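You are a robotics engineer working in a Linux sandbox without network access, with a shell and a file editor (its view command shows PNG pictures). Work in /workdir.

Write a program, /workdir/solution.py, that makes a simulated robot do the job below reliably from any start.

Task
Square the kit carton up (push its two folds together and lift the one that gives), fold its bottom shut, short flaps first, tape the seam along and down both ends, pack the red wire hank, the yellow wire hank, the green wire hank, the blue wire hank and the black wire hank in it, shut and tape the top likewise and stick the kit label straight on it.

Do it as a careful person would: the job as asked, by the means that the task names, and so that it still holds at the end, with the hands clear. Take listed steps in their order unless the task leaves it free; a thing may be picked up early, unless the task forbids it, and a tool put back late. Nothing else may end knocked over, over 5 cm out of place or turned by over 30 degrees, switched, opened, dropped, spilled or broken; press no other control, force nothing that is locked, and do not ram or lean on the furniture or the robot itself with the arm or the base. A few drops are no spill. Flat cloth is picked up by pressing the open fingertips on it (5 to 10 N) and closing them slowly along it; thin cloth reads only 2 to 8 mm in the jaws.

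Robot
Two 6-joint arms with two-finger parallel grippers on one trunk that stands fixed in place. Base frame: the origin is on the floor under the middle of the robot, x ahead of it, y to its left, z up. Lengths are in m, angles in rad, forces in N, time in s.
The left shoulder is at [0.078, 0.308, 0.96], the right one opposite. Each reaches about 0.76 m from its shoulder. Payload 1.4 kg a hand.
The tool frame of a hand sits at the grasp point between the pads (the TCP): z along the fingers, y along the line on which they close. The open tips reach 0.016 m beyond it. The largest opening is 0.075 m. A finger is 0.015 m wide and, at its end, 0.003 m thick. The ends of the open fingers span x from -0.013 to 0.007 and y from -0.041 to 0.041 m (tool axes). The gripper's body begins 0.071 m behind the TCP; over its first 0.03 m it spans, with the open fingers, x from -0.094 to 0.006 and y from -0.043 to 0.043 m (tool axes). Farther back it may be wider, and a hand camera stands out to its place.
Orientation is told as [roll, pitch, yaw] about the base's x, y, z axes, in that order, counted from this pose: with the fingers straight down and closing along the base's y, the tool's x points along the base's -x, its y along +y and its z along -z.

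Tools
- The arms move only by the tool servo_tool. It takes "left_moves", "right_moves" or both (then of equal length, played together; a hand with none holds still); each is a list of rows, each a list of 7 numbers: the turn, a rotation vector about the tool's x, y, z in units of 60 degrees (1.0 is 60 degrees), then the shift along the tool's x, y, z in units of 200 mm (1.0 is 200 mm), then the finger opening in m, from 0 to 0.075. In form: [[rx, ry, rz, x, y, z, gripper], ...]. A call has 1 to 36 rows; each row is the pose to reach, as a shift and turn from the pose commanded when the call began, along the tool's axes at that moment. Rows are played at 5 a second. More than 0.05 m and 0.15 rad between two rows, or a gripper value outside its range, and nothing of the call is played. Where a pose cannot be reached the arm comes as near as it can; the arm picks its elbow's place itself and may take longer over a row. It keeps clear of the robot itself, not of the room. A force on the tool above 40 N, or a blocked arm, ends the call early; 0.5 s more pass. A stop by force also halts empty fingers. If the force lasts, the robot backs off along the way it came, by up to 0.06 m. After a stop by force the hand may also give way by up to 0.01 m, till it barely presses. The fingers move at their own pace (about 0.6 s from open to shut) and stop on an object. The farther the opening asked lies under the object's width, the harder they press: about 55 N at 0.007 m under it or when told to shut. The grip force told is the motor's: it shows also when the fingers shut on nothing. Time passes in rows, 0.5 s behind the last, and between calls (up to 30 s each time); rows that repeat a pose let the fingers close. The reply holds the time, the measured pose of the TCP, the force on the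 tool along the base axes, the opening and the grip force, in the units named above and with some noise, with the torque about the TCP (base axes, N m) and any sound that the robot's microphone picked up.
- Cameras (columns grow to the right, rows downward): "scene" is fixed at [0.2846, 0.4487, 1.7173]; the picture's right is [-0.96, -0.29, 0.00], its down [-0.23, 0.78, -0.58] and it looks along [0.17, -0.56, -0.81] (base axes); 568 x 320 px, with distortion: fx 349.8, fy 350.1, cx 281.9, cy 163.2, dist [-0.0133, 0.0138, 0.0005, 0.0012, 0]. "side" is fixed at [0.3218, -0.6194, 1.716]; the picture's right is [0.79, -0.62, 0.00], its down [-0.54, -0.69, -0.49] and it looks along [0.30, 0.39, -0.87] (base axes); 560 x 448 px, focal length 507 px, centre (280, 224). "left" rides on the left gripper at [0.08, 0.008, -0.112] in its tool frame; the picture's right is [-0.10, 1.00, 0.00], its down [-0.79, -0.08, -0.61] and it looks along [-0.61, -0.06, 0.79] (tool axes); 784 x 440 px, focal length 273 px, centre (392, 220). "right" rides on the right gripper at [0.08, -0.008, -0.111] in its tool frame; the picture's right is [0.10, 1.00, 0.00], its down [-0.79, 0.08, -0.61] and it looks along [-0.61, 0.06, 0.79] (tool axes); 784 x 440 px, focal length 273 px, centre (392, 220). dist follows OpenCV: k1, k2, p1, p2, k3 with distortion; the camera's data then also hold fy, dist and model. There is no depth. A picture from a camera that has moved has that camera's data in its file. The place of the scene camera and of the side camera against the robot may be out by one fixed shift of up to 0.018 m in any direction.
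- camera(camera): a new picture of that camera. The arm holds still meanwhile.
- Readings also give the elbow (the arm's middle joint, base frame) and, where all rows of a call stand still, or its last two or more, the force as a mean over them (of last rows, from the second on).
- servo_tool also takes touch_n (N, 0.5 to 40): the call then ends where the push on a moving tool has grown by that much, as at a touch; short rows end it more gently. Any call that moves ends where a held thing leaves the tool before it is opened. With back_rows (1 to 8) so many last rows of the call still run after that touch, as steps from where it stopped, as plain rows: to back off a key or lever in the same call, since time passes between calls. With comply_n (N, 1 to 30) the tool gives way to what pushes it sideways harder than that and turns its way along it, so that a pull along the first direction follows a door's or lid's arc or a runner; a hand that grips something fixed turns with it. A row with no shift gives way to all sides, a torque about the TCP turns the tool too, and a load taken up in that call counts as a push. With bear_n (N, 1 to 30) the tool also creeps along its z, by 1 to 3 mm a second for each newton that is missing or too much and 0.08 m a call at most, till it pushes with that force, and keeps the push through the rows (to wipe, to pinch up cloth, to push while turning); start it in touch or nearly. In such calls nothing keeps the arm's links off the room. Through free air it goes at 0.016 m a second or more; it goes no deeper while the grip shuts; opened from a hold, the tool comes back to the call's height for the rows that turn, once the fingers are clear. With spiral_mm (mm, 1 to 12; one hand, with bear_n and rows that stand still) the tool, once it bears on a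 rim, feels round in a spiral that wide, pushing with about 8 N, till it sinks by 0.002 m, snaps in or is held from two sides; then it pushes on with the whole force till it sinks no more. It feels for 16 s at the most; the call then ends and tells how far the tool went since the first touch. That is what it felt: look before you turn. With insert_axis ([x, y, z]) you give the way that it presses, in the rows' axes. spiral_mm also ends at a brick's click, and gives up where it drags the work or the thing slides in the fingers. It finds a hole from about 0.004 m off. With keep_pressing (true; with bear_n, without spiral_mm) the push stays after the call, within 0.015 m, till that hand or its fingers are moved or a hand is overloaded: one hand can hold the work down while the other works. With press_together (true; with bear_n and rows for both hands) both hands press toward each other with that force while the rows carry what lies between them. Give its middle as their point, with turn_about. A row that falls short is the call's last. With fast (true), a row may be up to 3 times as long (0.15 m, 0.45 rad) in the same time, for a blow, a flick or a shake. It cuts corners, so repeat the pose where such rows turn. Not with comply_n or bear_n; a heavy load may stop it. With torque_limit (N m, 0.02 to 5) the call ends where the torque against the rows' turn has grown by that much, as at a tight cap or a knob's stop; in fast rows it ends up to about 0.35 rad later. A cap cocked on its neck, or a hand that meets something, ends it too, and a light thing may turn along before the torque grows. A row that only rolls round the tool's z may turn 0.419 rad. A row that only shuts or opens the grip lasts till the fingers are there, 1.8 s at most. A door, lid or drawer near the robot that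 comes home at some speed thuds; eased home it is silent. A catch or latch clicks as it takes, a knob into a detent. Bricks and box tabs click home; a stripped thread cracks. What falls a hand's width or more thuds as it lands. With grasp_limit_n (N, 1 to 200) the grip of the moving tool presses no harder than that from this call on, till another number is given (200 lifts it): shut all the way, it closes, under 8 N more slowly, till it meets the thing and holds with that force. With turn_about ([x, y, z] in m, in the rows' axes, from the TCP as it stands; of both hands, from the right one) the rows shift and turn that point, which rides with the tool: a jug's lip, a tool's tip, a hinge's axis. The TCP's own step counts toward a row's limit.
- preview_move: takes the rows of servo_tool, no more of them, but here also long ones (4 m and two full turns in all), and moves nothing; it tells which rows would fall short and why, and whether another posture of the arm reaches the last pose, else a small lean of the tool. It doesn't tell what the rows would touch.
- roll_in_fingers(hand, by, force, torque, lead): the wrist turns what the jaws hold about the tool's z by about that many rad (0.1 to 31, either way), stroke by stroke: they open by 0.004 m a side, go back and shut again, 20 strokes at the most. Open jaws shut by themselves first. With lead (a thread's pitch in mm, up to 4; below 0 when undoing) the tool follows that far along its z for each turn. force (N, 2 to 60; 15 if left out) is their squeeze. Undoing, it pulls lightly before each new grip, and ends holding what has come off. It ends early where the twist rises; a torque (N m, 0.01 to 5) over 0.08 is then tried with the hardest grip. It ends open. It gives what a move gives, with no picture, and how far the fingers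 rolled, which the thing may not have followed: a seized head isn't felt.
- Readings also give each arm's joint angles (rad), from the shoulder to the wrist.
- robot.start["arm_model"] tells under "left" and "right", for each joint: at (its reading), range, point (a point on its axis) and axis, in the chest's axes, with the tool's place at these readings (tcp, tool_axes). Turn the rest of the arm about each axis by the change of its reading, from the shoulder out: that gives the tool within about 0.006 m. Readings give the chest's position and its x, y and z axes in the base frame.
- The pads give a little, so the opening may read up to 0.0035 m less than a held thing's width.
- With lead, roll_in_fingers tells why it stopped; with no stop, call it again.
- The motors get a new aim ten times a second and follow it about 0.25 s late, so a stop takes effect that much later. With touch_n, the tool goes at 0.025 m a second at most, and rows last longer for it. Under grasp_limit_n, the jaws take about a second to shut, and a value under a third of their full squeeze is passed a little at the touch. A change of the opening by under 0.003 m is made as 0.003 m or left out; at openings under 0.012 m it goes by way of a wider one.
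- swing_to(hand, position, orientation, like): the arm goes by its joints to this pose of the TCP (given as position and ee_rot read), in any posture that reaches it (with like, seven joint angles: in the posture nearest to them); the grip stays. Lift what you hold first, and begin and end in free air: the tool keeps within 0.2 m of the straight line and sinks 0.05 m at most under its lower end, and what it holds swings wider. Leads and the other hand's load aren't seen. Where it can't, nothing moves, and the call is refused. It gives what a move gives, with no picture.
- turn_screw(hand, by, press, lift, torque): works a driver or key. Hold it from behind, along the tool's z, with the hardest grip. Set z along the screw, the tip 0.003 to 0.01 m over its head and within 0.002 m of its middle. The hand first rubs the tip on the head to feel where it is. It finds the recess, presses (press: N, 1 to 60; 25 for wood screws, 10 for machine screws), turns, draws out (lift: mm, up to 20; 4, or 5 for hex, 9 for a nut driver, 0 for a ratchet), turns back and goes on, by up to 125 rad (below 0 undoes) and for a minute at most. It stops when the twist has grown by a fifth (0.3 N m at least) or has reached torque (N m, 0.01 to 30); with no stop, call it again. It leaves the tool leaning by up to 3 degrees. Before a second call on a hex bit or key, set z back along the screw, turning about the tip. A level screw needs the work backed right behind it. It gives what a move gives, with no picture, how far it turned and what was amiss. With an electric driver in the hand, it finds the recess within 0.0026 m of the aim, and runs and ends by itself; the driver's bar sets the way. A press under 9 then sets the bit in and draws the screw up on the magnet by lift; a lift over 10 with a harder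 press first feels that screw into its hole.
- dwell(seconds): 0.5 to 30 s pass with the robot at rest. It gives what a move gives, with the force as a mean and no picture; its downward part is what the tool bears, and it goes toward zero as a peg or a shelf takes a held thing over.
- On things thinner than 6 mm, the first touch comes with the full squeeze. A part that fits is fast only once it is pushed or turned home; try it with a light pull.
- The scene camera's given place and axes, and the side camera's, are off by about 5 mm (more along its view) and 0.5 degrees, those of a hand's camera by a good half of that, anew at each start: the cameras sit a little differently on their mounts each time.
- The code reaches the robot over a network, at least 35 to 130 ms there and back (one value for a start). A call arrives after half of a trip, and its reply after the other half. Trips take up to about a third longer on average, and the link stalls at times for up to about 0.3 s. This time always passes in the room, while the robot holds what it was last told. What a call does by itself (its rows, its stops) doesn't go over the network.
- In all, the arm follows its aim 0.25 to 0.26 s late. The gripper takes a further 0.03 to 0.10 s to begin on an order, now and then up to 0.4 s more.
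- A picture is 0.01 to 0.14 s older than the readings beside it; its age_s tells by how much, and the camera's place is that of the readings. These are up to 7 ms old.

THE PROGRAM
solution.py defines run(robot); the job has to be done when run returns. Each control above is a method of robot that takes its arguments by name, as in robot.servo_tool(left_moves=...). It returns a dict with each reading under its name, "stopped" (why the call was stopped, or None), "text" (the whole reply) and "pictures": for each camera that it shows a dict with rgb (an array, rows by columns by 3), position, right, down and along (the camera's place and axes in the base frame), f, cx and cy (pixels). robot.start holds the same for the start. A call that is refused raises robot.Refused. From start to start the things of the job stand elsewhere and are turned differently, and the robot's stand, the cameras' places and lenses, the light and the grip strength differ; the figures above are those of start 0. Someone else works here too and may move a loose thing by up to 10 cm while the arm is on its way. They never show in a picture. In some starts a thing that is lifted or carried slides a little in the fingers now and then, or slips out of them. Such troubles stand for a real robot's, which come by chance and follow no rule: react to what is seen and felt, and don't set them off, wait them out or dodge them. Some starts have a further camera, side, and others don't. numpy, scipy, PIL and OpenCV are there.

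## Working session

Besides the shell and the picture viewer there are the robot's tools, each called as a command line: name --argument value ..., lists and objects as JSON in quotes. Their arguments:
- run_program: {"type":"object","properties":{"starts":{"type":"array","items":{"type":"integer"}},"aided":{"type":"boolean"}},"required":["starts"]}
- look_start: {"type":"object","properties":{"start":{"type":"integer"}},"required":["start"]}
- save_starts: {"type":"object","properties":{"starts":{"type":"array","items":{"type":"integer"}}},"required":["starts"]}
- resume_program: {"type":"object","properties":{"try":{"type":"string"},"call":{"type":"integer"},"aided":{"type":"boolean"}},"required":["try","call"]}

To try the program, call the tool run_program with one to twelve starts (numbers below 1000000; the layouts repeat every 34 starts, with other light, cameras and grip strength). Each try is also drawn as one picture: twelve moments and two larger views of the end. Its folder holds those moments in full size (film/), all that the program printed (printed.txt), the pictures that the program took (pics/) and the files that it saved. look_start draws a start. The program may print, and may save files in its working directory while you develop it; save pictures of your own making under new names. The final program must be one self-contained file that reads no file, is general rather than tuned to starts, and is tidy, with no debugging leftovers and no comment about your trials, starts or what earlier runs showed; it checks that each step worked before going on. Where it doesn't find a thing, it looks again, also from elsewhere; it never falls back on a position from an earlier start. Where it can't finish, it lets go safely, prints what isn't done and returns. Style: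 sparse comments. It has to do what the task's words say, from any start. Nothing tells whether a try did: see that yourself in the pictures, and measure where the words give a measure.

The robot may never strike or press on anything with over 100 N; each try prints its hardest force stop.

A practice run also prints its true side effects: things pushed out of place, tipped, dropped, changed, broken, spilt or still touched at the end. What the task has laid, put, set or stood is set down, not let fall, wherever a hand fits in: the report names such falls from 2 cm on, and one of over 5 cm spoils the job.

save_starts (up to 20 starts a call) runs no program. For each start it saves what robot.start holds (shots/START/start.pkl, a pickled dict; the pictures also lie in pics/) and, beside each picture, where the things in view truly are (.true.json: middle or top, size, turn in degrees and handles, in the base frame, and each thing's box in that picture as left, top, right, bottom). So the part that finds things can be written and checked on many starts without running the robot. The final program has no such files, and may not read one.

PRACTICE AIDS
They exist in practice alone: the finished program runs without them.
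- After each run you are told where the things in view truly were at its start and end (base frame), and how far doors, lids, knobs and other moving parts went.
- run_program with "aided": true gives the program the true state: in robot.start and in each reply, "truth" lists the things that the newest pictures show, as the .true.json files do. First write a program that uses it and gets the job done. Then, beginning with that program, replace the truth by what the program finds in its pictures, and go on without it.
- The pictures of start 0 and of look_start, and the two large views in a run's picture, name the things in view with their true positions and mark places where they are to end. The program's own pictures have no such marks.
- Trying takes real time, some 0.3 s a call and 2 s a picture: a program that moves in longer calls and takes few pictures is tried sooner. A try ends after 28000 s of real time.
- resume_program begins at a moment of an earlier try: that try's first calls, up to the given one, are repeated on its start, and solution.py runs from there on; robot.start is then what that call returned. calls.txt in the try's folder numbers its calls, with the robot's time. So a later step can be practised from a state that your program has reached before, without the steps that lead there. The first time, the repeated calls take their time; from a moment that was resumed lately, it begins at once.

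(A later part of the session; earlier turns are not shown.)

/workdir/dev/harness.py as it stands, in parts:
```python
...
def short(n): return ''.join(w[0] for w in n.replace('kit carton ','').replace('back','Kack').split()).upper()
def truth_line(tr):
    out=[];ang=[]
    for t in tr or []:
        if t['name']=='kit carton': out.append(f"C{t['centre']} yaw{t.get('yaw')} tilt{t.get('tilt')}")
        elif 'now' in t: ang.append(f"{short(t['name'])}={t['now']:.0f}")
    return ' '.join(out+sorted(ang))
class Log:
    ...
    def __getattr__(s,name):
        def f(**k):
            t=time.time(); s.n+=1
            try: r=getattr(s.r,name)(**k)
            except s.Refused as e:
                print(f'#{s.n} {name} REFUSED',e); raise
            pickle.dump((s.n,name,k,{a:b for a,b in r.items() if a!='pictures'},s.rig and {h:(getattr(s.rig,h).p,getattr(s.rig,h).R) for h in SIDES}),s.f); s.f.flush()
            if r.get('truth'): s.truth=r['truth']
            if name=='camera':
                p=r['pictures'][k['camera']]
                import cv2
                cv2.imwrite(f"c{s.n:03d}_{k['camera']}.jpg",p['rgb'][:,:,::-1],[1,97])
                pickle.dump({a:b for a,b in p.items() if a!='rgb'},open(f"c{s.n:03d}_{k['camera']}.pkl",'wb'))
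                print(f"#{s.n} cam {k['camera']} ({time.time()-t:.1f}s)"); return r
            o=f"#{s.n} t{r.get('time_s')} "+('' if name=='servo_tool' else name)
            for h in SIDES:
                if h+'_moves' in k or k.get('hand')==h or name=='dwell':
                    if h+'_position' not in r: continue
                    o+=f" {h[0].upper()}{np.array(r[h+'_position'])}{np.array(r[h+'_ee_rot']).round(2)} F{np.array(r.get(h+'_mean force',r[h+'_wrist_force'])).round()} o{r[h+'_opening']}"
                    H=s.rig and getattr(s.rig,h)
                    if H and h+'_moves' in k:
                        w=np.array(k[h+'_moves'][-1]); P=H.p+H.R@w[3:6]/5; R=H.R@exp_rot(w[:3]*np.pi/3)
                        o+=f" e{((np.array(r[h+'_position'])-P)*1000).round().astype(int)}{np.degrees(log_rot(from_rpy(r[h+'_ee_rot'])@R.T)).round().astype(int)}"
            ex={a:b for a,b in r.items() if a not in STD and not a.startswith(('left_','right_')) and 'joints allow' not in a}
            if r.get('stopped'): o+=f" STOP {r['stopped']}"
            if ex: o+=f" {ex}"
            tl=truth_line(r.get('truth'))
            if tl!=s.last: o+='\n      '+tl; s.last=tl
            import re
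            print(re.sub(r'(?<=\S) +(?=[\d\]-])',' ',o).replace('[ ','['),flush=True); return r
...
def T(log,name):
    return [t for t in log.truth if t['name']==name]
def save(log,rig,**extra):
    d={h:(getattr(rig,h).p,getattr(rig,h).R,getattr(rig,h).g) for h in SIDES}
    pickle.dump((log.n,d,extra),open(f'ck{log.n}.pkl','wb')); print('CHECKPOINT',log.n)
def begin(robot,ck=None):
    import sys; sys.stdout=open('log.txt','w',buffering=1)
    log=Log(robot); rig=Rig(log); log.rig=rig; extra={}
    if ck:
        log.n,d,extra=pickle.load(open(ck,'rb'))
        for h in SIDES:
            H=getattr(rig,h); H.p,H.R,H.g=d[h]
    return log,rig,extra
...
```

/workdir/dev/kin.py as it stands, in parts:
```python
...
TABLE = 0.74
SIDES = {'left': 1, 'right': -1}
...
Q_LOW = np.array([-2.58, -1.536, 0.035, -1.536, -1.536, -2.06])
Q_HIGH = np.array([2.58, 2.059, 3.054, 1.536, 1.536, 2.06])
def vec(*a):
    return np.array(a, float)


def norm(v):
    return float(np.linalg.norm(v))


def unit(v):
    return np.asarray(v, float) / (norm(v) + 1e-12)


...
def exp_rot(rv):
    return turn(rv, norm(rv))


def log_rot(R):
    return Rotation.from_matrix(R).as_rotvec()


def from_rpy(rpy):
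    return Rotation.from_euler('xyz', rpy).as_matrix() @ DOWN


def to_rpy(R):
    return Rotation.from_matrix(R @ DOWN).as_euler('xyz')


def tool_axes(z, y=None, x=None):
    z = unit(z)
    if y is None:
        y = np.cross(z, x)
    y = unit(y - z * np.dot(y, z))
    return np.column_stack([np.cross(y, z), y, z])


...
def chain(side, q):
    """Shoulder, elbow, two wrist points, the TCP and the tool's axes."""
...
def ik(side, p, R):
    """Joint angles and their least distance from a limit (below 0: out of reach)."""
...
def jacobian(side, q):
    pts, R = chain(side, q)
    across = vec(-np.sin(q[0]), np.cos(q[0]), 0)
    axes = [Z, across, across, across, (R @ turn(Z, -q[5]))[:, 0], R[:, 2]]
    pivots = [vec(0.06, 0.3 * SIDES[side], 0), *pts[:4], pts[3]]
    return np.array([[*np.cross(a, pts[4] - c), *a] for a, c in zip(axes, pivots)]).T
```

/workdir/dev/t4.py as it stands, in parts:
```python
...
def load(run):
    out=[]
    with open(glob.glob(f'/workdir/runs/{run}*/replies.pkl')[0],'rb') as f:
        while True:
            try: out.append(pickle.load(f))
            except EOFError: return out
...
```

```bash
cd /workdir; cat > dev/motion.py <<'E'
from kin import *

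FRICTION_UP = vec(0.008, 0.018, 0.015, 0.020, 0.018, 0.013)
FRICTION_DOWN = vec(-0.007, -0.032, -0.017, -0.021, -0.018, -0.012)
STIFFNESS = vec(80, 80, 80, 10, 10, 10)
OPEN = 0.075


class Failed(Exception):
    pass


class Hand:
    """One arm: its goal (p, R, g), the joint command that makes up for friction and load, and the readings."""

    def __init__(self, side, reply):
        self.side = side
        self.g = OPEN
        self.weight = None
        self.read(reply)
        self.resync()

    def read(self, reply):
        s = self.side
        self.pos = np.array(reply[s + '_position'], float)
        self.rot = from_rpy(reply[s + '_ee_rot'])
        self.q = ik(s, self.pos, self.rot)[0]
        self.force = np.array(reply.get(s + '_mean force', reply[s + '_wrist_force']), float)
        self.opening = reply[s + '_opening']

    def resync(self):
        self.p, self.R = self.pos, self.rot
        self.goal, self.command = self.q.copy(), self.q.copy()
        self.slack, self.trim = np.zeros(6), np.zeros(6)

    def sag(self, q, push=None):
        """Joint offsets that carry what the hand holds and give a push at the TCP."""
        wrench = np.zeros(6)
        if self.weight:
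            newtons, centre = self.weight
            wrench += np.r_[newtons * Z, np.cross(chain(self.side, q)[1] @ centre, newtons * Z)]
        if push is not None:
            wrench[:len(push)] += push
        return jacobian(self.side, q).T @ wrench / STIFFNESS


def blend(a, b, t):
    return (a[0] + (b[0] - a[0]) * t, a[1] @ exp_rot(log_rot(a[1].T @ b[1]) * t), b[2])


def tcp(side, q):
    pts, R = chain(side, q)
    return pts[4], R


class Rig:
    def __init__(self, robot):
        self.robot = robot
        self.left, self.right = Hand('left', robot.start), Hand('right', robot.start)

    def call(self, name, **args):
        reply = getattr(self.robot, name)(**args)
        if 'left_position' in reply:
            self.left.read(reply)
            self.right.read(reply)
        return reply

    def picture(self, camera):
        return self.call('camera', camera=camera)['pictures'][camera]

    def play(self, plans, **options):
        """plans: {hand: [(joint command, opening), ...]}. True if all of it was played."""
        rows = {h: [] for h in plans}
        last = {h: h.command for h in plans}
        for i in range(len(next(iter(plans.values())))):
            aim = {h: np.clip(plan[i][0], Q_LOW + 0.01, Q_HIGH - 0.01) for h, plan in plans.items()}
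            ends = [(tcp(h.side, last[h]), tcp(h.side, aim[h])) for h in plans]
            n = int(max(max(norm(b[0] - a[0]) / 0.046, norm(log_rot(a[1].T @ b[1])) / 0.14) for a, b in ends)) + 1
            for h in plans:
                rows[h] += [(last[h] + (aim[h] - last[h]) * (k + 1) / n, plans[h][i][1]) for k in range(n)]
            last = aim
        total = len(next(iter(rows.values())))
        size = int(np.ceil(total / np.ceil(total / 36)))
        for first in range(0, total, size):
            moves = {}
            for h in plans:
                p0, R0 = tcp(h.side, h.command)
                poses = [(*tcp(h.side, q), g) for q, g in rows[h][first:first + size]]
                moves[h.side + '_moves'] = [[*(log_rot(R0.T @ R) * 3 / np.pi).tolist(), *(R0.T @ (p - p0) * 5).tolist(),
                                             float(g)] for p, R, g in poses]
            reply = self.call('servo_tool', **moves, **options)
            for h in plans:
                h.command, h.g = rows[h][first:first + size][-1]
            if reply['stopped'] or 'out of reach' in reply['text']:
                for h in plans:
                    h.resync()
                return False
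        return True

    def move(self, paths, step=0.03, swing=0.12, hold=1, push=None, **options):
        """paths: {hand: [(p, R, g), ...]}, played together; None keeps a value."""
        poses = {h: [(h.p, h.R, h.g)] for h in paths}
        for i in range(max(map(len, paths.values()))):
            legs = {}
            for h, path in paths.items():
                a = poses[h][-1]
                b = path[i] if i < len(path) else a
                legs[h] = a, tuple(old if new is None else new for old, new in zip(a, b))
            n = max(max(norm(b[0] - a[0]) / step, norm(log_rot(a[1].T @ b[1])) / swing) for a, b in legs.values())
            n = max(1, int(np.ceil(n - 1e-6)))
            for h, (a, b) in legs.items():
                poses[h] += [blend(a, b, (k + 1) / n) for k in range(n)]
        solved = {h: [ik(h.side, p, R) for p, R, g in v[1:]] for h, v in poses.items()}
        for h, v in solved.items():
            worst = int(np.argmin([margin for q, margin in v]))
            if v[worst][1] < -0.03:
                raise Failed(f'the {h.side} hand cannot reach {poses[h][worst + 1][0].round(3)} {v[worst][0].round(2)}')
        plans = {}
        for h, v in solved.items():
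            plans[h] = []
            for (q, margin), (p, R, g) in zip(v, poses[h][1:]):
                h.slack = np.clip(h.slack + 5 * (q - h.goal), FRICTION_DOWN, FRICTION_UP)
                h.goal, h.p, h.R = q, p, R
                plans[h].append((q + h.slack + h.trim + h.sag(q, (push or {}).get(h)), g))
            plans[h] += plans[h][-1:] * hold
        return self.play(plans, **options)

    def go(self, hand, p=None, R=None, g=None, push=None, **options):
        return self.move({hand: [(None if p is None else np.array(p, float), R, g)]}, push={hand: push}, **options)

    def settle(self, *hands, tol=0.002, tries=3):
        """In free air, correct the command till the readings meet the goal."""
        for _ in range(tries):
            plans = {}
            for h in hands:
                if norm(h.pos - h.p) > tol or norm(log_rot(h.rot.T @ h.R)) > 8 * tol:
                    miss = h.goal - h.q
                    lead = h.command - h.q - h.sag(h.goal)
                    lead = np.where(miss > 0.002, np.maximum(lead, h.trim + 0.8 * FRICTION_UP), lead)
                    lead = np.where(miss < -0.002, np.minimum(lead, h.trim + 0.8 * FRICTION_DOWN), lead)
                    h.slack = np.clip(lead - h.trim, FRICTION_DOWN, FRICTION_UP)
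                    h.trim = np.clip(lead - h.slack, -0.06, 0.06)
                    plans[h] = [(h.goal + h.slack + h.trim + h.sag(h.goal), h.g)] * 2
            if not plans:
                return
            self.play(plans)

    def swing(self, hand, p, R):
        reply = self.call('swing_to', hand=hand.side, position=[float(v) for v in p], orientation=to_rpy(R).tolist())
        hand.resync()
        if not reply['stopped']:
            hand.p, hand.R = np.array(p, float), R
            hand.goal = hand.command = ik(hand.side, hand.p, R)[0]
E
python3 - <<'E'
s=open('dev/harness.py').read()
s=s.replace("w=np.array(k[h+'_moves'][-1]); P=H.p+H.R@w[3:6]/5; R=H.R@exp_rot(w[:3]*np.pi/3)","P,R=H.p,H.R")
s=s.replace("{h:(getattr(s.rig,h).p,getattr(s.rig,h).R) for h in SIDES}","{h:dict(vars(getattr(s.rig,h))) for h in SIDES}")
s=s.replace("d={h:(getattr(rig,h).p,getattr(rig,h).R,getattr(rig,h).g) for h in SIDES}","d={h:vars(getattr(rig,h)) for h in SIDES}")
s=s.replace("H=getattr(rig,h); H.p,H.R,H.g=d[h]","H=getattr(rig,h); vars(H).update(d[h])")
s=s.replace("log.n,d,extra=pickle.load(open(ck,'rb'))","log.n,d,extra=pickle.load(open(glob.glob(f'/workdir/runs/{ck[0]}*/ck{ck[1]}.pkl')[0],'rb'))")
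s+='''
def carton_truth(log):
    t=T(log,'kit carton')[0]; a=np.radians(t['yaw']); u=vec(np.cos(a),np.sin(a),0)
    return vec(*t['centre'][:2],TABLE),u,np.cross(Z,u)
'''
open('dev/harness.py','w').write(s)
E
cat > dev/t3.py <<'E'
import sys; sys.path.insert(0,'dev')
from harness import *
c=vec(.485,-.114,.74); u=vec(.07,-.998,0); v=np.cross(Z,u)
for tilt in (0,15,30,45):
  for fw in (0,20):
    t=np.radians(tilt)
    for side,pt,d in(('left',c-0.11*u,u),('right',c+0.25*u,-u),('right',c+0.1*u+0.13*Z,-u)):
        z=unit(-Z*np.cos(t)+d*np.sin(t)+v*np.tan(np.radians(fw)))
        print(tilt,fw,side,[round(ik(side,pt+0.01*Z,tool_axes(z,y=y))[1],2) for y in (v,-v,-u,u)],end=' | ')
    print()
E
python3 dev/t3.py
```

```text
0 0 left [np.float64(-0.08), np.float64(-0.14), np.float64(-0.12), np.float64(-0.32)] | 0 0 right [np.float64(0.61), np.float64(0.37), np.float64(0.36), np.float64(-0.85)] | 0 0 right [np.float64(0.38), np.float64(0.34), np.float64(0.19), np.float64(-0.94)] | 
0 20 left [np.float64(0.38), np.float64(-0.19), np.float64(0.4), np.float64(-0.27)] | 0 20 right [np.float64(0.82), np.float64(0.37), np.float64(1.02), np.float64(-0.83)] | 0 20 right [np.float64(0.46), np.float64(0.73), np.float64(0.81), np.float64(-0.93)] | 
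15 0 left [np.float64(0.25), np.float64(-0.09), np.float64(0.16), np.float64(-0.37)] | 15 0 right [np.float64(0.45), np.float64(0.27), np.float64(0.24), np.float64(-0.73)] | 15 0 right [np.float64(0.41), np.float64(0.39), np.float64(0.24), np.float64(-1.05)] | 
15 20 left [np.float64(0.73), np.float64(-0.19), np.float64(0.7), np.float64(-0.36)] | 15 20 right [np.float64(0.84), np.float64(0.35), np.float64(0.9), np.float64(-0.7)] | 15 20 right [np.float64(0.47), np.float64(0.72), np.float64(0.87), np.float64(-1.04)] | 
30 0 left [np.float64(0.57), np.float64(-0.06), np.float64(0.41), np.float64(-0.39)] | 30 0 right [np.float64(0.24), np.float64(0.14), np.float64(0.07), np.float64(-0.6)] | 30 0 right [np.float64(0.41), np.float64(0.39), np.float64(0.25), np.float64(-1.0)] | 
30 20 left [np.float64(1.05), np.float64(-0.24), np.float64(0.97), np.float64(-0.43)] | 30 20 right [np.float64(0.86), np.float64(0.31), np.float64(0.75), np.float64(-0.55)] | 30 20 right [np.float64(0.46), np.float64(0.73), np.float64(0.92), np.float64(-1.01)] | 
45 0 left [np.float64(0.84), np.float64(-0.09), np.float64(0.61), np.float64(-0.37)] | 45 0 right [np.float64(-0.08), np.float64(-0.04), np.float64(-0.14), np.float64(-0.43)] | 45 0 right [np.float64(0.35), np.float64(0.35), np.float64(0.19), np.float64(-0.86)] | 
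45 20 left [np.float64(1.16), np.float64(-0.34), np.float64(1.13), np.float64(-0.49)] | 45 20 right [np.float64(0.63), np.float64(0.23), np.float64(0.57), np.float64(-0.32)] | 45 20 right [np.float64(0.45), np.float64(0.74), np.float64(0.76), np.float64(-0.88)] | 
```

```bash
cd /workdir; cat > solution.py <<'E'
import sys; sys.path.insert(0,'/workdir/dev')
from harness import *
TIP=vec(-0.003,0,0.016)
def run(robot):
    log,rig,_=begin(robot); R=rig.right; L=rig.left
    c,u,v=carton_truth(log)
    def ori(d,tilt,fw=20):
        t=np.radians(tilt); return tool_axes(unit(-Z*np.cos(t)+d*np.sin(t)+v*np.tan(np.radians(fw))),y=-u)
    RL,RR=ori(u,30),ori(-u,25)
    pl=c-0.112*u-RL@TIP; pr=c+0.256*u-RR@TIP
    rig.move({L:[(pl+0.12*Z,RL,0),(pl+0.02*Z,RL,0)],R:[(pr+0.12*Z,RR,0),(pr+0.02*Z,RR,0)]})
    rig.settle(L,R)
    rig.picture('side');rig.picture('right')
    rig.move({L:[(pl-0.006*Z,None,None)],R:[(pr-0.006*Z,None,None)]},step=0.01)
    save(log,rig)
    rig.move({L:[(pl+0.008*u-0.004*Z,None,None)],R:[(pr-0.02*u-0.002*Z,None,None)]},step=0.005)
    rig.picture('side');rig.picture('right')
    for a in (8,20,40,60,80,90):
        t=np.radians(a); r=0.14-0.012
        tip=c+(0.1+r*np.cos(t))*u+r*np.sin(t)*Z*0.85
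        rig.go(R,tip-RR@TIP,step=0.008)
        if a in(20,60,90): rig.picture('side')
    save(log,rig)
    rig.go(R,R.p+0.08*u,step=0.01)
    log.dwell(seconds=3);log.dwell(seconds=10)
    rig.picture('side');rig.picture('right')
E
```

```text
(no output)
```

run_program --starts '[9]' --aided true

```text
start 9: the program ran to its end; ended at 40 s after 24 calls; force stops 0; side effects: kit carton left is still touched; picture: runs/006_start9/film.png
truly, at the start (base frame, m): kit carton middle [0.485, -0.114, 0.742], turned -86.0 degrees; wire hank middle [0.388, 0.039, 0.753], turned 70.0 degrees; kit carton inside top [0.446, -0.116, 0.813], turned -86.0 degrees; wire hank middle [0.381, 0.135, 0.753], turned -161.0 degrees; wire hank middle [0.443, 0.31, 0.753], turned -176.0 degrees; wire hank middle [0.486, 0.184, 0.753], turned -25.0 degrees; wire hank middle [0.549, 0.293, 0.753], turned 98.0 degrees; kit label middle [0.596, 0.096, 0.815], turned -114.0 degrees; kit carton left bottom flap middle [0.406, -0.089, 0.748], turned to 0.0 degrees (shut 90.0, open 0.0); kit carton front bottom flap middle [0.404, -0.119, 0.742], turned to 0.0 degrees (shut 90.0, open 0.0); kit carton left wall middle [0.483, -0.084, 0.748], turned to 2.0 degrees (shut 90.0, open 0.0); kit carton back bottom flap middle [0.413, -0.259, 0.751], turned to 0.0 degrees (shut 90.0, open 0.0); kit carton back wall middle [0.494, -0.254, 0.751], turned to 178.0 degrees (shut 90.0, open 0.0); kit carton left top flap middle [0.561, -0.079, 0.748], turned to 0.0 degrees (shut 90.0, open 0.0); kit carton front top flap middle [0.567, -0.109, 0.742], turned to 0.0 degrees (shut 90.0, open 0.0); kit carton back top flap middle [0.575, -0.248, 0.751], turned to 0.0 degrees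 (shut 90.0, open 0.0)
truly, at the end (base frame, m): kit carton middle [0.487, -0.117, 0.742], turned -87.0 degrees; wire hank middle [0.388, 0.039, 0.753], turned 70.0 degrees; kit carton inside top [0.447, -0.119, 0.813], turned -87.0 degrees; wire hank middle [0.381, 0.135, 0.753], turned -161.0 degrees; wire hank middle [0.443, 0.31, 0.753], turned -176.0 degrees; wire hank middle [0.486, 0.184, 0.753], turned -25.0 degrees; wire hank middle [0.549, 0.293, 0.753], turned 98.0 degrees; kit label middle [0.596, 0.096, 0.815], turned -114.0 degrees; kit carton left wall middle [0.485, -0.087, 0.748], turned to 2.0 degrees (shut 90.0, open 0.0); kit carton right wall middle [0.495, -0.287, 0.744], turned to 2.0 degrees (shut 90.0, open 0.0); kit carton back wall middle [0.493, -0.256, 0.751], turned to 178.0 degrees (shut 90.0, open 0.0); kit carton left bottom flap middle [0.408, -0.09, 0.748], turned to 0.0 degrees (shut 90.0, open 0.0); kit carton right top flap middle [0.572, -0.283, 0.744], turned to 0.0 degrees (shut 90.0, open 0.0); kit carton left top flap middle [0.563, -0.083, 0.748], turned to 0.0 degrees (shut 90.0, open 0.0); kit carton back bottom flap middle [0.412, -0.26, 0.751], turned to 0.0 degrees (shut 90.0, open 0.0); kit carton front bottom flap middle [0.405, -0.121, 0.742], turned to 0.0 degrees (shut 90.0, open 0.0)
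truly, parts that move: kit carton left bottom flap turns from 90 (shut) to 0 (open) degrees: 0 at the start, 0 to 0 on the way, 0 at the end; kit carton front bottom flap turns from 90 (shut) to 0 (open) degrees: 0 at the start, 0 to 0 on the way, 0 at the end; kit carton left wall turns from 90 (shut) to 0 (open) degrees: 2 at the start, 2 to 2 on the way, 2 at the end; kit carton back bottom flap turns from 90 (shut) to 0 (open) degrees: 0 at the start, 0 to 0 on the way, 0 at the end; kit carton back wall turns from 90 (shut) to 0 (open) degrees: 178 at the start, 178 to 178 on the way, 178 at the end; kit carton left top flap turns from 90 (shut) to 0 (open) degrees: 0 at the start, 0 to 0 on the way, 0 at the end; kit carton front top flap turns from 90 (shut) to 0 (open) degrees: 0 at the start, 0 to 0 on the way, 0 at the end; kit carton back top flap turns from 90 (shut) to 0 (open) degrees: 0 at the start, 0 to 0 on the way, 0 at the end
```

```bash
cd /workdir; cat runs/006*/log.txt; python3 dev/sheet.py 006 3 0.75
```

```text
#1 t4.1  L[0.467 0.003 0.774][-0.49 -0.39 0.07] F[1. 0. 3.] o0.0 e[-1 -2 2][0 0 0] R[0.492 -0.369 0.789][0.46 -0.38 0.05] F[-1. 0. 9.] o0.0 e[-3 7 16][3 0 0]
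      C[0.485, -0.114, 0.742] yaw-86.0 tilt0 FBF=0 KBF=0 KTF=0 KW=178 LBF=0 LTF=0 LW=2
#2 t5.1  L[0.47 0.005 0.773][-0.49 -0.4 0.07] F[0. -0. 4.] o0.0 e[2 0 1][0 0 0] R[0.495 -0.367 0.785][0.46 -0.4 0.06] F[-4. 1. 13.] o0.0 e[0 9 12][3 -1 0]
#3 t6.2  L[0.469 0.005 0.772][-0.49 -0.4 0.07] F[-2. -0. 4.] o0.0 e[1 0 0][0 0 0] R[0.495 -0.37 0.784][0.46 -0.39 0.05] F[-7. 2. 16.] o0.0 e[0 6 12][3 -1 0]
#4 t7.3  R[0.495 -0.368 0.783][0.46 -0.39 0.06] F[-4. 1. 18.] o0.0 e[0 8 11][3 -1 0]
#5 cam side (1.1s)
#6 cam right (1.5s)
#7 t9.3  L[0.47 0.005 0.746][-0.49 -0.4 0.07] F[0. -2. 4.] o0.0 e[1 0 0][0 0 0] R[0.494 -0.361 0.772][0.5 -0.38 0.03] F[-4. 0. 23.] o0.0 e[-1 16 25][5 0 0]
      C[0.485, -0.114, 0.742] yaw-86.0 tilt0 KBF=0 KW=178 LBF=0 LTF=0 LW=2 RBF=-0 RW=2
CHECKPOINT 7
#8 t11.2  L[0.47 -0.003 0.749][-0.49 -0.4 0.07] F[-9. 6. 4.] o0.0 e[1 1 1][0 0 0] R[0.497 -0.352 0.762][0.43 -0.38 0.06] F[2. -2. 12.] o0.0 e[3 5 11][1 0 0]
      C[0.485, -0.114, 0.745] yaw-86.0 tilt2 KBF=0 KW=178 LBF=0 LTF=0 LW=2 RBF=0 RW=2
#9 cam side (1.6s)
#10 cam right (1.3s)
#11 t12.9  R[0.497 -0.35 0.763][0.41 -0.39 0.06] F[8. -5. 5.] o0.0 e[4 -3 -4][0 0 -1]
      C[0.485, -0.114, 0.745] yaw-86.0 tilt2 KW=178 LBF=0 LTF=0 LW=2 RBF=0 RTF=0 RW=2
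#12 t14.3  R[0.496 -0.349 0.766][0.36 -0.38 0.08] F[11. -3. -4.] o0.0 e[4 -8 -24][-3 0 0]
      C[0.486, -0.114, 0.745] yaw-87.0 tilt2 KW=178 LBF=0 LTF=0 LW=2 RBF=0 RTF=0 RW=2
#13 cam side (1.1s)
#14 t16.3  R[0.492 -0.328 0.792][0.34 -0.36 0.08] F[8. -4. -4.] o0.0 e[1 -10 -30][-4 1 0]
      C[0.487, -0.115, 0.742] yaw-88.0 tilt0 KBF=0 KW=178 LBF=0 LW=2 RBF=0 RTF=0 RW=2
#15 t18.6  R[0.491 -0.296 0.817][0.35 -0.36 0.09] F[11. -3. -2.] o0.0 e[2 -11 -30][-3 1 0]
      C[0.487, -0.115, 0.742] yaw-88.0 tilt0 KBF=0 KTF=0 KW=178 LBF=0 LW=2 RBF=0 RTF=0 RW=2
#16 cam side (1.0s)
#17 t20.8  R[0.491 -0.252 0.832][0.34 -0.37 0.08] F[11. -1. -2.] o0.0 e[5 -9 -28][-4 0 -1]
      C[0.487, -0.115, 0.742] yaw-87.0 tilt0 KBF=0 KTF=0 KW=178 LBF=0 LW=2 RBF=0 RTF=0 RW=2
#18 t22.2  R[0.489 -0.23 0.833][0.34 -0.37 0.08] F[11. -1. -2.] o0.0 e[5 -10 -29][-3 0 -1]
      C[0.487, -0.115, 0.742] yaw-87.0 tilt0 KBF=0 KTF=0 KW=178 LBF=0 LTF=0 LW=2 RBF=0 RW=2
#19 cam side (1.4s)
CHECKPOINT 19
#20 t24.8  R[0.493 -0.311 0.834][0.34 -0.37 0.08] F[-10. 4. 0.] o0.0 e[3 -11 -27][-3 0 -1]
      C[0.487, -0.116, 0.742] yaw-87.0 tilt0 KBF=0 KW=178 LBF=0 LTF=0 LW=2 RBF=0 RTF=0 RW=2
#21 t28.4 dwell L[0.47 -0.004 0.749][-0.49 -0.4 0.07] F[-6. 5. 3.] o0.0 R[0.493 -0.312 0.834][0.34 -0.37 0.08] F[-10. 4. 0.] o0.0
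#22 t39.0 dwell L[0.47 -0.005 0.748][-0.49 -0.4 0.07] F[-6. 5. 3.] o0.0 R[0.494 -0.313 0.834][0.35 -0.37 0.08] F[-9. 3. 0.] o0.0
      C[0.487, -0.117, 0.742] yaw-87.0 tilt0 KBF=0 KW=178 LBF=0 LTF=0 LW=2 RBF=0 RTF=0 RW=2
#23 cam side (1.9s)
#24 cam right (1.1s)
/workdir/runs/006_start9 9
```

View /workdir/out/a.png

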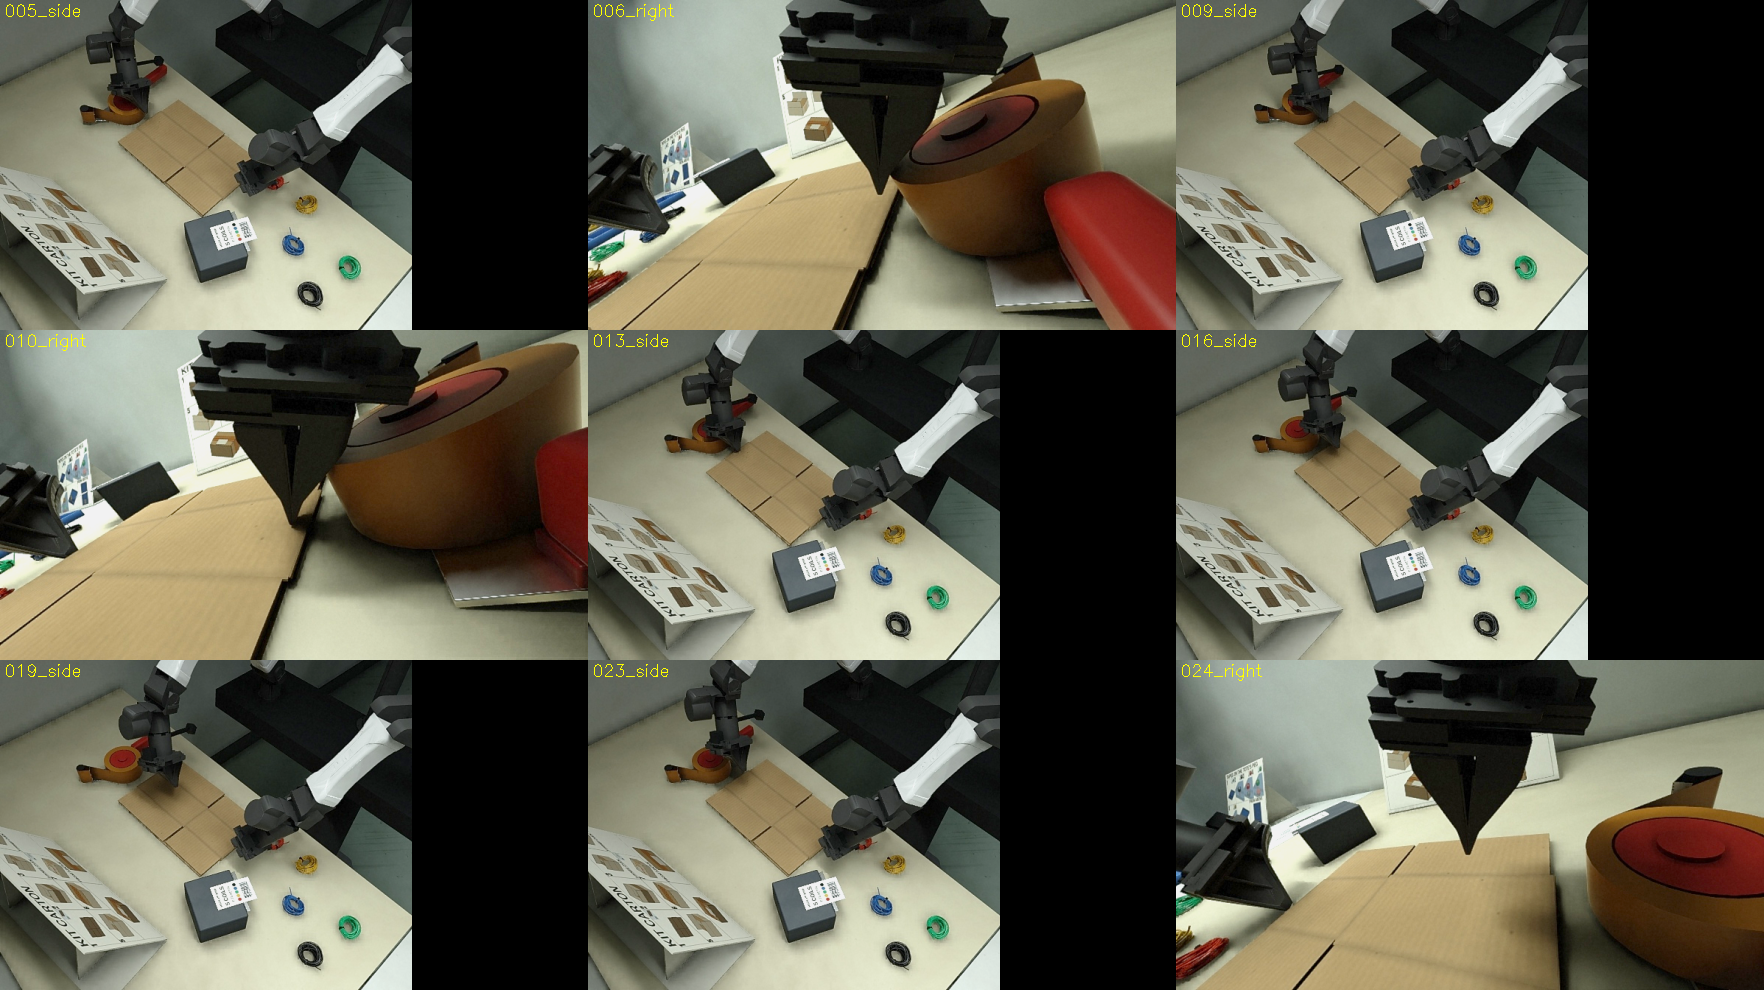

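```bash
cd /workdir; sed -i 's/pl-0.006\*Z/pl-0.012*Z/; s/pr-0.006\*Z/pr-0.012*Z/; s/pl+0.008\*u-0.004\*Z/pl+0.008*u-0.01*Z/; s/pr-0.02\*u-0.002\*Z/pr-0.025*u-0.008*Z/; s/ori(-u,25)/ori(-u,20)/' solution.py
python3 - <<'E'
s=open('/workdir/dev/harness.py').read()
s=s.replace('''ang.append(f"{short(t['name'])}={t['now']:.0f}")''','''ang.append(f"{short(t['name'])}={t['now']:.0f}") if abs(t['now'])>=0.5 and short(t['name']) not in('KW',) else 0''')
open('/workdir/dev/harness.py','w').write(s)
E
```

```text
(no output)
```

run_program --starts '[20]' --aided true

```text
start 20: the program ran to its end; ended at 36 s after 22 calls; force stops 0; side effects: none; picture: runs/007_start20/film.png
truly, at the start (base frame, m): kit carton middle [0.497, -0.132, 0.742], turned -83.0 degrees; wire hank middle [0.654, -0.028, 0.753], turned -131.0 degrees; kit carton inside top [0.458, -0.137, 0.813], turned -83.0 degrees; wire hank middle [0.385, 0.316, 0.753], turned -86.0 degrees; wire hank middle [0.45, 0.219, 0.753], turned 1.0 degrees; wire hank middle [0.305, -0.012, 0.753], turned -104.0 degrees; wire hank middle [0.444, 0.095, 0.753], turned 32.0 degrees; kit label middle [0.598, 0.134, 0.815], turned -96.0 degrees; kit carton left bottom flap middle [0.416, -0.112, 0.748], turned to 0.0 degrees (shut 90.0, open 0.0); kit carton front bottom flap middle [0.416, -0.142, 0.742], turned to 0.0 degrees (shut 90.0, open 0.0); kit carton back bottom flap middle [0.434, -0.281, 0.751], turned to 0.0 degrees (shut 90.0, open 0.0); kit carton left wall middle [0.493, -0.102, 0.748], turned to 2.0 degrees (shut 90.0, open 0.0); kit carton right bottom flap middle [0.442, -0.31, 0.744], turned to -0.0 degrees (shut 90.0, open 0.0); kit carton back wall middle [0.515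, -0.27, 0.751], turned to 178.0 degrees (shut 90.0, open 0.0); kit carton right wall middle [0.518, -0.3, 0.744], turned to 2.0 degrees (shut 90.0, open 0.0); kit carton left top flap middle [0.57, -0.092, 0.748], turned to 0.0 degrees (shut 90.0, open 0.0)
truly, at the end (base frame, m): kit carton middle [0.497, -0.121, 0.742], turned -84.0 degrees; wire hank middle [0.654, -0.028, 0.753], turned -131.0 degrees; kit carton inside top [0.457, -0.125, 0.813], turned -84.0 degrees; wire hank middle [0.385, 0.316, 0.753], turned -86.0 degrees; wire hank middle [0.45, 0.219, 0.753], turned 1.0 degrees; wire hank middle [0.305, -0.012, 0.753], turned -104.0 degrees; wire hank middle [0.444, 0.095, 0.753], turned 32.0 degrees; kit label middle [0.598, 0.134, 0.815], turned -96.0 degrees; kit carton left wall middle [0.494, -0.091, 0.748], turned to 2.0 degrees (shut 90.0, open 0.0); kit carton left bottom flap middle [0.417, -0.099, 0.748], turned to 0.0 degrees (shut 90.0, open 0.0); kit carton left top flap middle [0.571, -0.083, 0.748], turned to 0.0 degrees (shut 90.0, open 0.0); kit carton right wall middle [0.515, -0.29, 0.744], turned to 2.0 degrees (shut 90.0, open 0.0); kit carton back wall middle [0.511, -0.26, 0.751], turned to 178.0 degrees (shut 90.0, open 0.0); kit carton front bottom flap middle [0.416, -0.13, 0.742], turned to 0.0 degrees (shut 90.0, open 0.0); kit carton right bottom flap middle [0.438, -0.298, 0.744], turned to -0.0 degrees (shut 90.0, open 0.0); kit carton front top flap middle [0.578, -0.113, 0.742], turned to 0.0 degrees (shut 90.0, open 0.0)
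truly, parts that move: kit carton left bottom flap turns from 90 (shut) to 0 (open) degrees: 0 at the start, 0 to 0 on the way, 0 at the end; kit carton front bottom flap turns from 90 (shut) to 0 (open) degrees: 0 at the start, 0 to 0 on the way, 0 at the end; kit carton back bottom flap turns from 90 (shut) to 0 (open) degrees: 0 at the start, 0 to 0 on the way, 0 at the end; kit carton left wall turns from 90 (shut) to 0 (open) degrees: 2 at the start, 2 to 2 on the way, 2 at the end; kit carton right bottom flap turns from 90 (shut) to 0 (open) degrees: -0 at the start, -0 to -0 on the way, -0 at the end; kit carton back wall turns from 90 (shut) to 0 (open) degrees: 178 at the start, 178 to 178 on the way, 178 at the end; kit carton right wall turns from 90 (shut) to 0 (open) degrees: 2 at the start, 2 to 2 on the way, 2 at the end; kit carton left top flap turns from 90 (shut) to 0 (open) degrees: 0 at the start, 0 to 0 on the way, 0 at the end
```

```bash
cd /workdir; cat runs/007*/log.txt; python3 dev/sheet.py 007 3 0.75
```

```text
#1 t3.7  L[0.472 -0.014 0.772][-0.48 -0.39 0.12] F[1. 0. 4.] o0.0 e[-3 1 1][0 0 0] R[0.52 -0.396 0.775][0.33 -0.37 0.11] F[1. -1. 3.] o0.0 e[-1 -3 2][0 0 0]
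      C[0.497, -0.132, 0.742] yaw-83.0 tilt0 LW=2 RW=2
#2 t4.7  L[0.473 -0.015 0.773][-0.49 -0.4 0.12] F[-7. 5. 5.] o0.0 e[-1 0 1][0 0 0] R[0.522 -0.394 0.772][0.33 -0.38 0.12] F[2. -3. 3.] o0.0 e[1 -1 -1][0 -1 0]
#3 cam side (1.0s)
#4 cam right (0.9s)
#5 t6.6  L[0.474 -0.016 0.76 ][-0.5 -0.39 0.12] F[-6. 6. 14.] o0.0 e[0 -2 20][-1 0 0] R[0.522 -0.393 0.755][0.33 -0.38 0.12] F[-3. -0. 10.] o0.0 e[1 -1 14][0 -1 0]
CHECKPOINT 5
#6 t8.7  L[0.475 -0.016 0.76 ][-0.49 -0.38 0.12] F[-13. 12. 14.] o0.0 e[-1 6 18][0 1 0] R[0.522 -0.39 0.757][0.26 -0.39 0.12] F[8. -10. 4.] o0.0 e[5 -23 12][-3 -1 -2]
#7 cam side (0.8s)
#8 cam right (0.8s)
#9 t10.4  R[0.516 -0.369 0.761][0.29 -0.36 0.13] F[10. -4. -4.] o0.0 e[-1 -6 -7][-2 1 -1]
      C[0.497, -0.123, 0.742] yaw-84.0 tilt0 LW=2 RW=2
#10 t11.8  R[0.512 -0.361 0.782][0.3 -0.35 0.13] F[7. -3. -5.] o0.0 e[-4 -4 -8][-2 1 0]
      C[0.497, -0.121, 0.742] yaw-84.0 tilt0 LW=2 RW=2
#11 cam side (1.1s)
#12 t13.8  R[0.513 -0.338 0.817][0.3 -0.36 0.13] F[11. -4. -2.] o0.0 e[-1 -3 -6][-1 0 0]
#13 t15.8  R[0.509 -0.301 0.843][0.32 -0.37 0.13] F[12. -3. -3.] o0.0 e[0 0 -5][0 0 0]
#14 cam side (0.9s)
#15 t17.9  R[0.504 -0.259 0.856][0.33 -0.37 0.12] F[13. -3. -1.] o0.0 e[0 0 -4][0 0 0]
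#16 t19.4  R[0.502 -0.237 0.858][0.32 -0.37 0.13] F[12. -1. -1.] o0.0 e[0 1 -4][0 0 0]
#17 cam side (0.8s)
CHECKPOINT 17
#18 t21.9  R[0.511 -0.318 0.862][0.32 -0.38 0.12] F[-13. 4. -1.] o0.0 e[-1 -1 0][0 0 0]
#19 t25.6 dwell L[0.475 -0.016 0.76 ][-0.48 -0.38 0.12] F[-11. 11. 14.] o0.0 R[0.511 -0.318 0.862][0.32 -0.38 0.12] F[-12. 4. -1.] o0.0
#20 t36.2 dwell L[0.474 -0.017 0.76 ][-0.48 -0.37 0.12] F[-10. 11. 14.] o0.0 R[0.512 -0.319 0.863][0.32 -0.38 0.12] F[-11. 3. -1.] o0.0
#21 cam side (1.1s)
#22 cam right (0.8s)
/workdir/runs/007_start20 9
```

View /workdir/out/a.png

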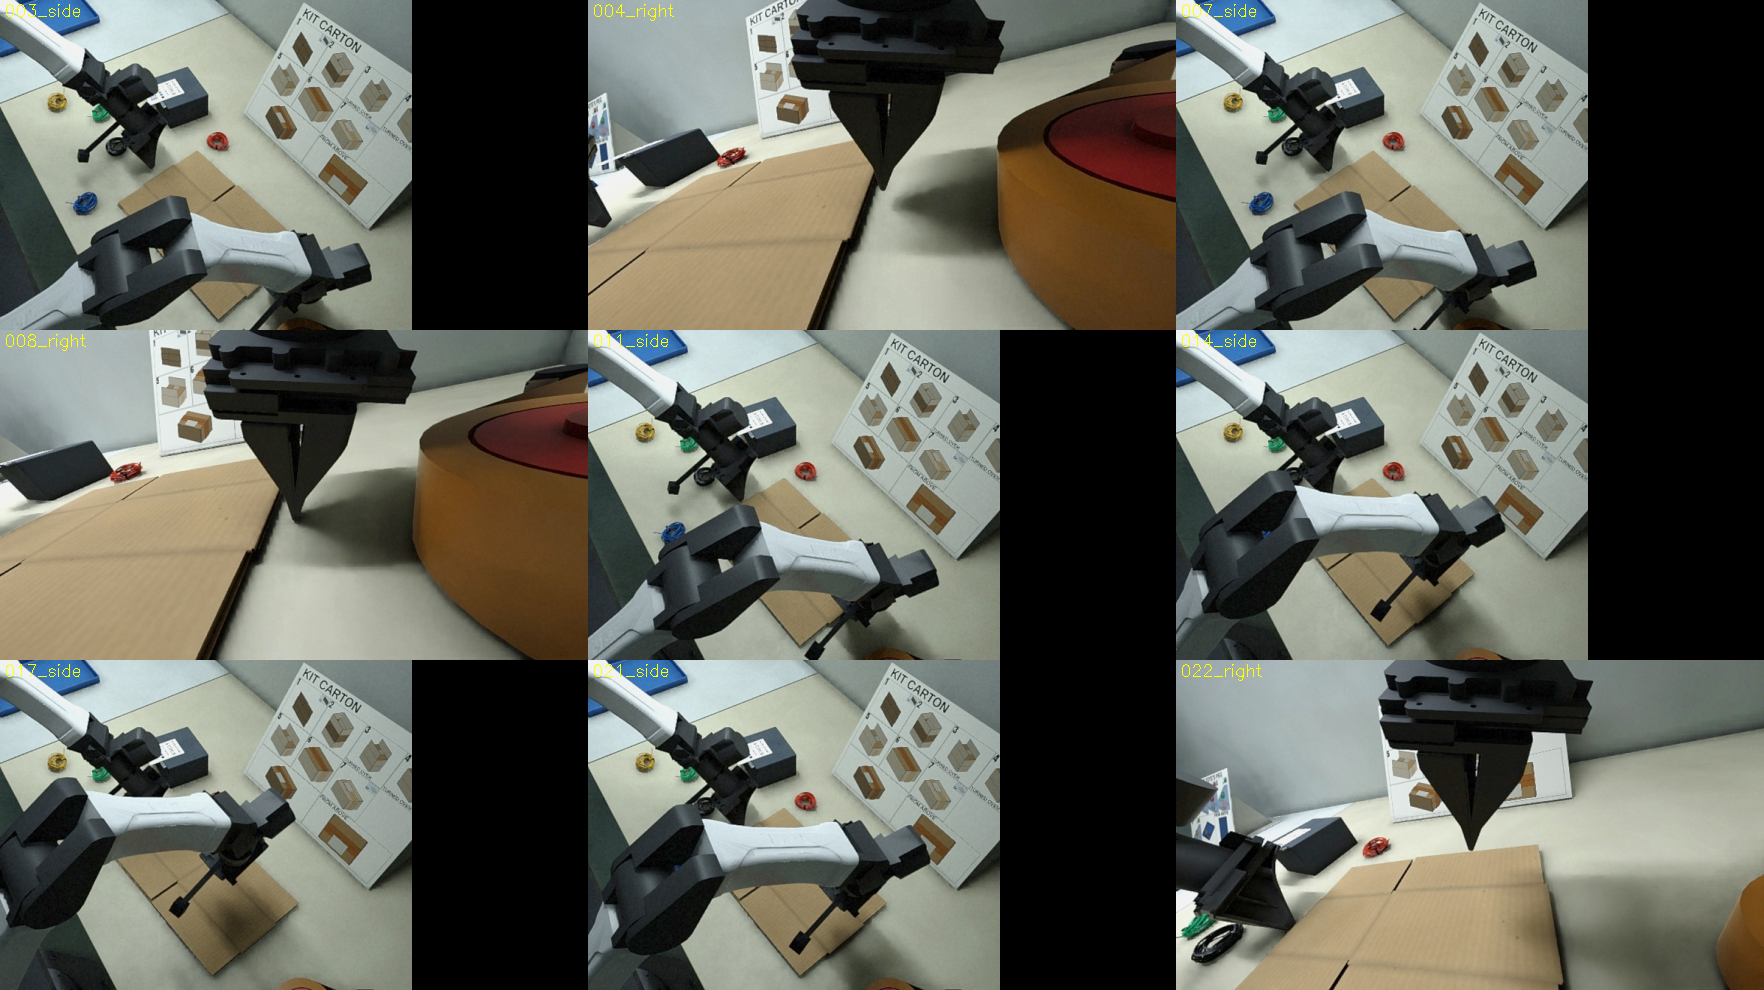

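```bash
cd /workdir; cat > solution.py <<'E'
import sys; sys.path.insert(0,'/workdir/dev')
from harness import *
TIP=vec(-0.003,0,0.016)
def run(robot):
    log,rig,_=begin(robot,('007',5)); R=rig.right; L=rig.left
    c=vec(0.497,-0.132,0.74); a=np.radians(-83); u=vec(np.cos(a),np.sin(a),0); v=np.cross(Z,u)
    RR=R.R; p0=R.pos.copy()
    rig.go(R,p0+0.001*Z,step=0.005); rig.picture('side')
    for d in (0.02,0.04,0.06,0.075):
        rig.go(R,p0+0.001*Z-d*u,step=0.005)
    rig.picture('right')
    save(log,rig)
    p1=R.pos.copy()
    for a in (5,12,25,40,60,80,90,100):
        t=np.radians(a); r=0.14
        rig.go(R,p1+(r*np.cos(t)-r-0.025*np.cos(t))*u+r*np.sin(t)*Z*0.9,step=0.008)
        if a in(12,60,100): rig.picture('side')
    save(log,rig)
    rig.go(R,R.p+0.08*u,step=0.01)
    log.dwell(seconds=3);log.dwell(seconds=10)
    rig.picture('side');rig.picture('right')
E
```

```text
(no output)
```

resume_program --try "runs/007_start20" --call 5 --aided true

```text
start 20: the program ran to its end; ended at 46 s after 23 calls; force stops 0; side effects: kit carton right is still touched; kit carton left is still touched; picture: runs/008_start20/film.png
truly, at the start (base frame, m): kit carton middle [0.497, -0.132, 0.742], turned -83.0 degrees; wire hank middle [0.654, -0.028, 0.753], turned -131.0 degrees; kit carton inside top [0.458, -0.137, 0.813], turned -83.0 degrees; wire hank middle [0.385, 0.316, 0.753], turned -86.0 degrees; wire hank middle [0.45, 0.219, 0.753], turned 1.0 degrees; wire hank middle [0.305, -0.012, 0.753], turned -104.0 degrees; wire hank middle [0.444, 0.095, 0.753], turned 32.0 degrees; kit label middle [0.598, 0.134, 0.815], turned -96.0 degrees; kit carton left bottom flap middle [0.416, -0.112, 0.748], turned to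 0.0 degrees (shut 90.0, open 0.0); kit carton front bottom flap middle [0.416, -0.142, 0.742], turned to 0.0 degrees (shut 90.0, open 0.0); kit carton back bottom flap middle [0.434, -0.281, 0.751], turned to 0.0 degrees (shut 90.0, open 0.0); kit carton left wall middle [0.493, -0.102, 0.748], turned to 2.0 degrees (shut 90.0, open 0.0); kit carton right bottom flap middle [0.442, -0.31, 0.744], turned to -0.0 degrees (shut 90.0, open 0.0); kit carton back wall middle [0.515, -0.27, 0.751], turned to 178.0 degrees (shut 90.0, open 0.0); kit carton right wall middle [0.518, -0.3, 0.744], turned to 2.0 degrees (shut 90.0, open 0.0); kit carton left top flap middle [0.57, -0.092, 0.748], turned to 0.0 degrees (shut 90.0, open 0.0)
truly, at the end (base frame, m): kit carton middle [0.51, -0.086, 0.78], turned -84.0 degrees; wire hank middle [0.654, -0.028, 0.753], turned -131.0 degrees; kit carton inside top [0.468, -0.062, 0.846], turned -84.0 degrees; wire hank middle [0.385, 0.316, 0.753], turned -86.0 degrees; wire hank middle [0.45, 0.219, 0.753], turned 1.0 degrees; wire hank middle [0.305, -0.012, 0.753], turned -104.0 degrees; wire hank middle [0.444, 0.095, 0.753], turned 32.0 degrees; kit label middle [0.598, 0.134, 0.815], turned -96.0 degrees; kit carton left wall middle [0.507, -0.055, 0.774], turned to 2.0 degrees (shut 90.0, open 0.0); kit carton right wall middle [0.526, -0.241, 0.847], turned to 2.0 degrees (shut 90.0, open 0.0); kit carton left top flap middle [0.584, -0.048, 0.774], turned to 0.0 degrees (shut 90.0, open 0.0); kit carton right bottom flap middle [0.448, -0.249, 0.847], turned to -0.0 degrees (shut 90.0, open 0.0); kit carton back wall middle [0.523, -0.211, 0.842], turned to 178.0 degrees (shut 90.0, open 0.0); kit carton left bottom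 flap middle [0.43, -0.063, 0.774], turned to 0.0 degrees (shut 90.0, open 0.0); kit carton front top flap middle [0.591, -0.078, 0.78], turned to 0.0 degrees (shut 90.0, open 0.0); kit carton back bottom flap middle [0.442, -0.219, 0.842], turned to 0.0 degrees (shut 90.0, open 0.0)
truly, parts that move: kit carton left bottom flap turns from 90 (shut) to 0 (open) degrees: 0 at the start, 0 to 0 on the way, 0 at the end; kit carton front bottom flap turns from 90 (shut) to 0 (open) degrees: 0 at the start, 0 to 0 on the way, 0 at the end; kit carton back bottom flap turns from 90 (shut) to 0 (open) degrees: 0 at the start, 0 to 0 on the way, 0 at the end; kit carton left wall turns from 90 (shut) to 0 (open) degrees: 2 at the start, 2 to 2 on the way, 2 at the end; kit carton right bottom flap turns from 90 (shut) to 0 (open) degrees: -0 at the start, -0 to -0 on the way, -0 at the end; kit carton back wall turns from 90 (shut) to 0 (open) degrees: 178 at the start, 178 to 178 on the way, 178 at the end; kit carton right wall turns from 90 (shut) to 0 (open) degrees: 2 at the start, 2 to 2 on the way, 2 at the end; kit carton left top flap turns from 90 (shut) to 0 (open) degrees: 0 at the start, 0 to 0 on the way, 0 at the end
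```

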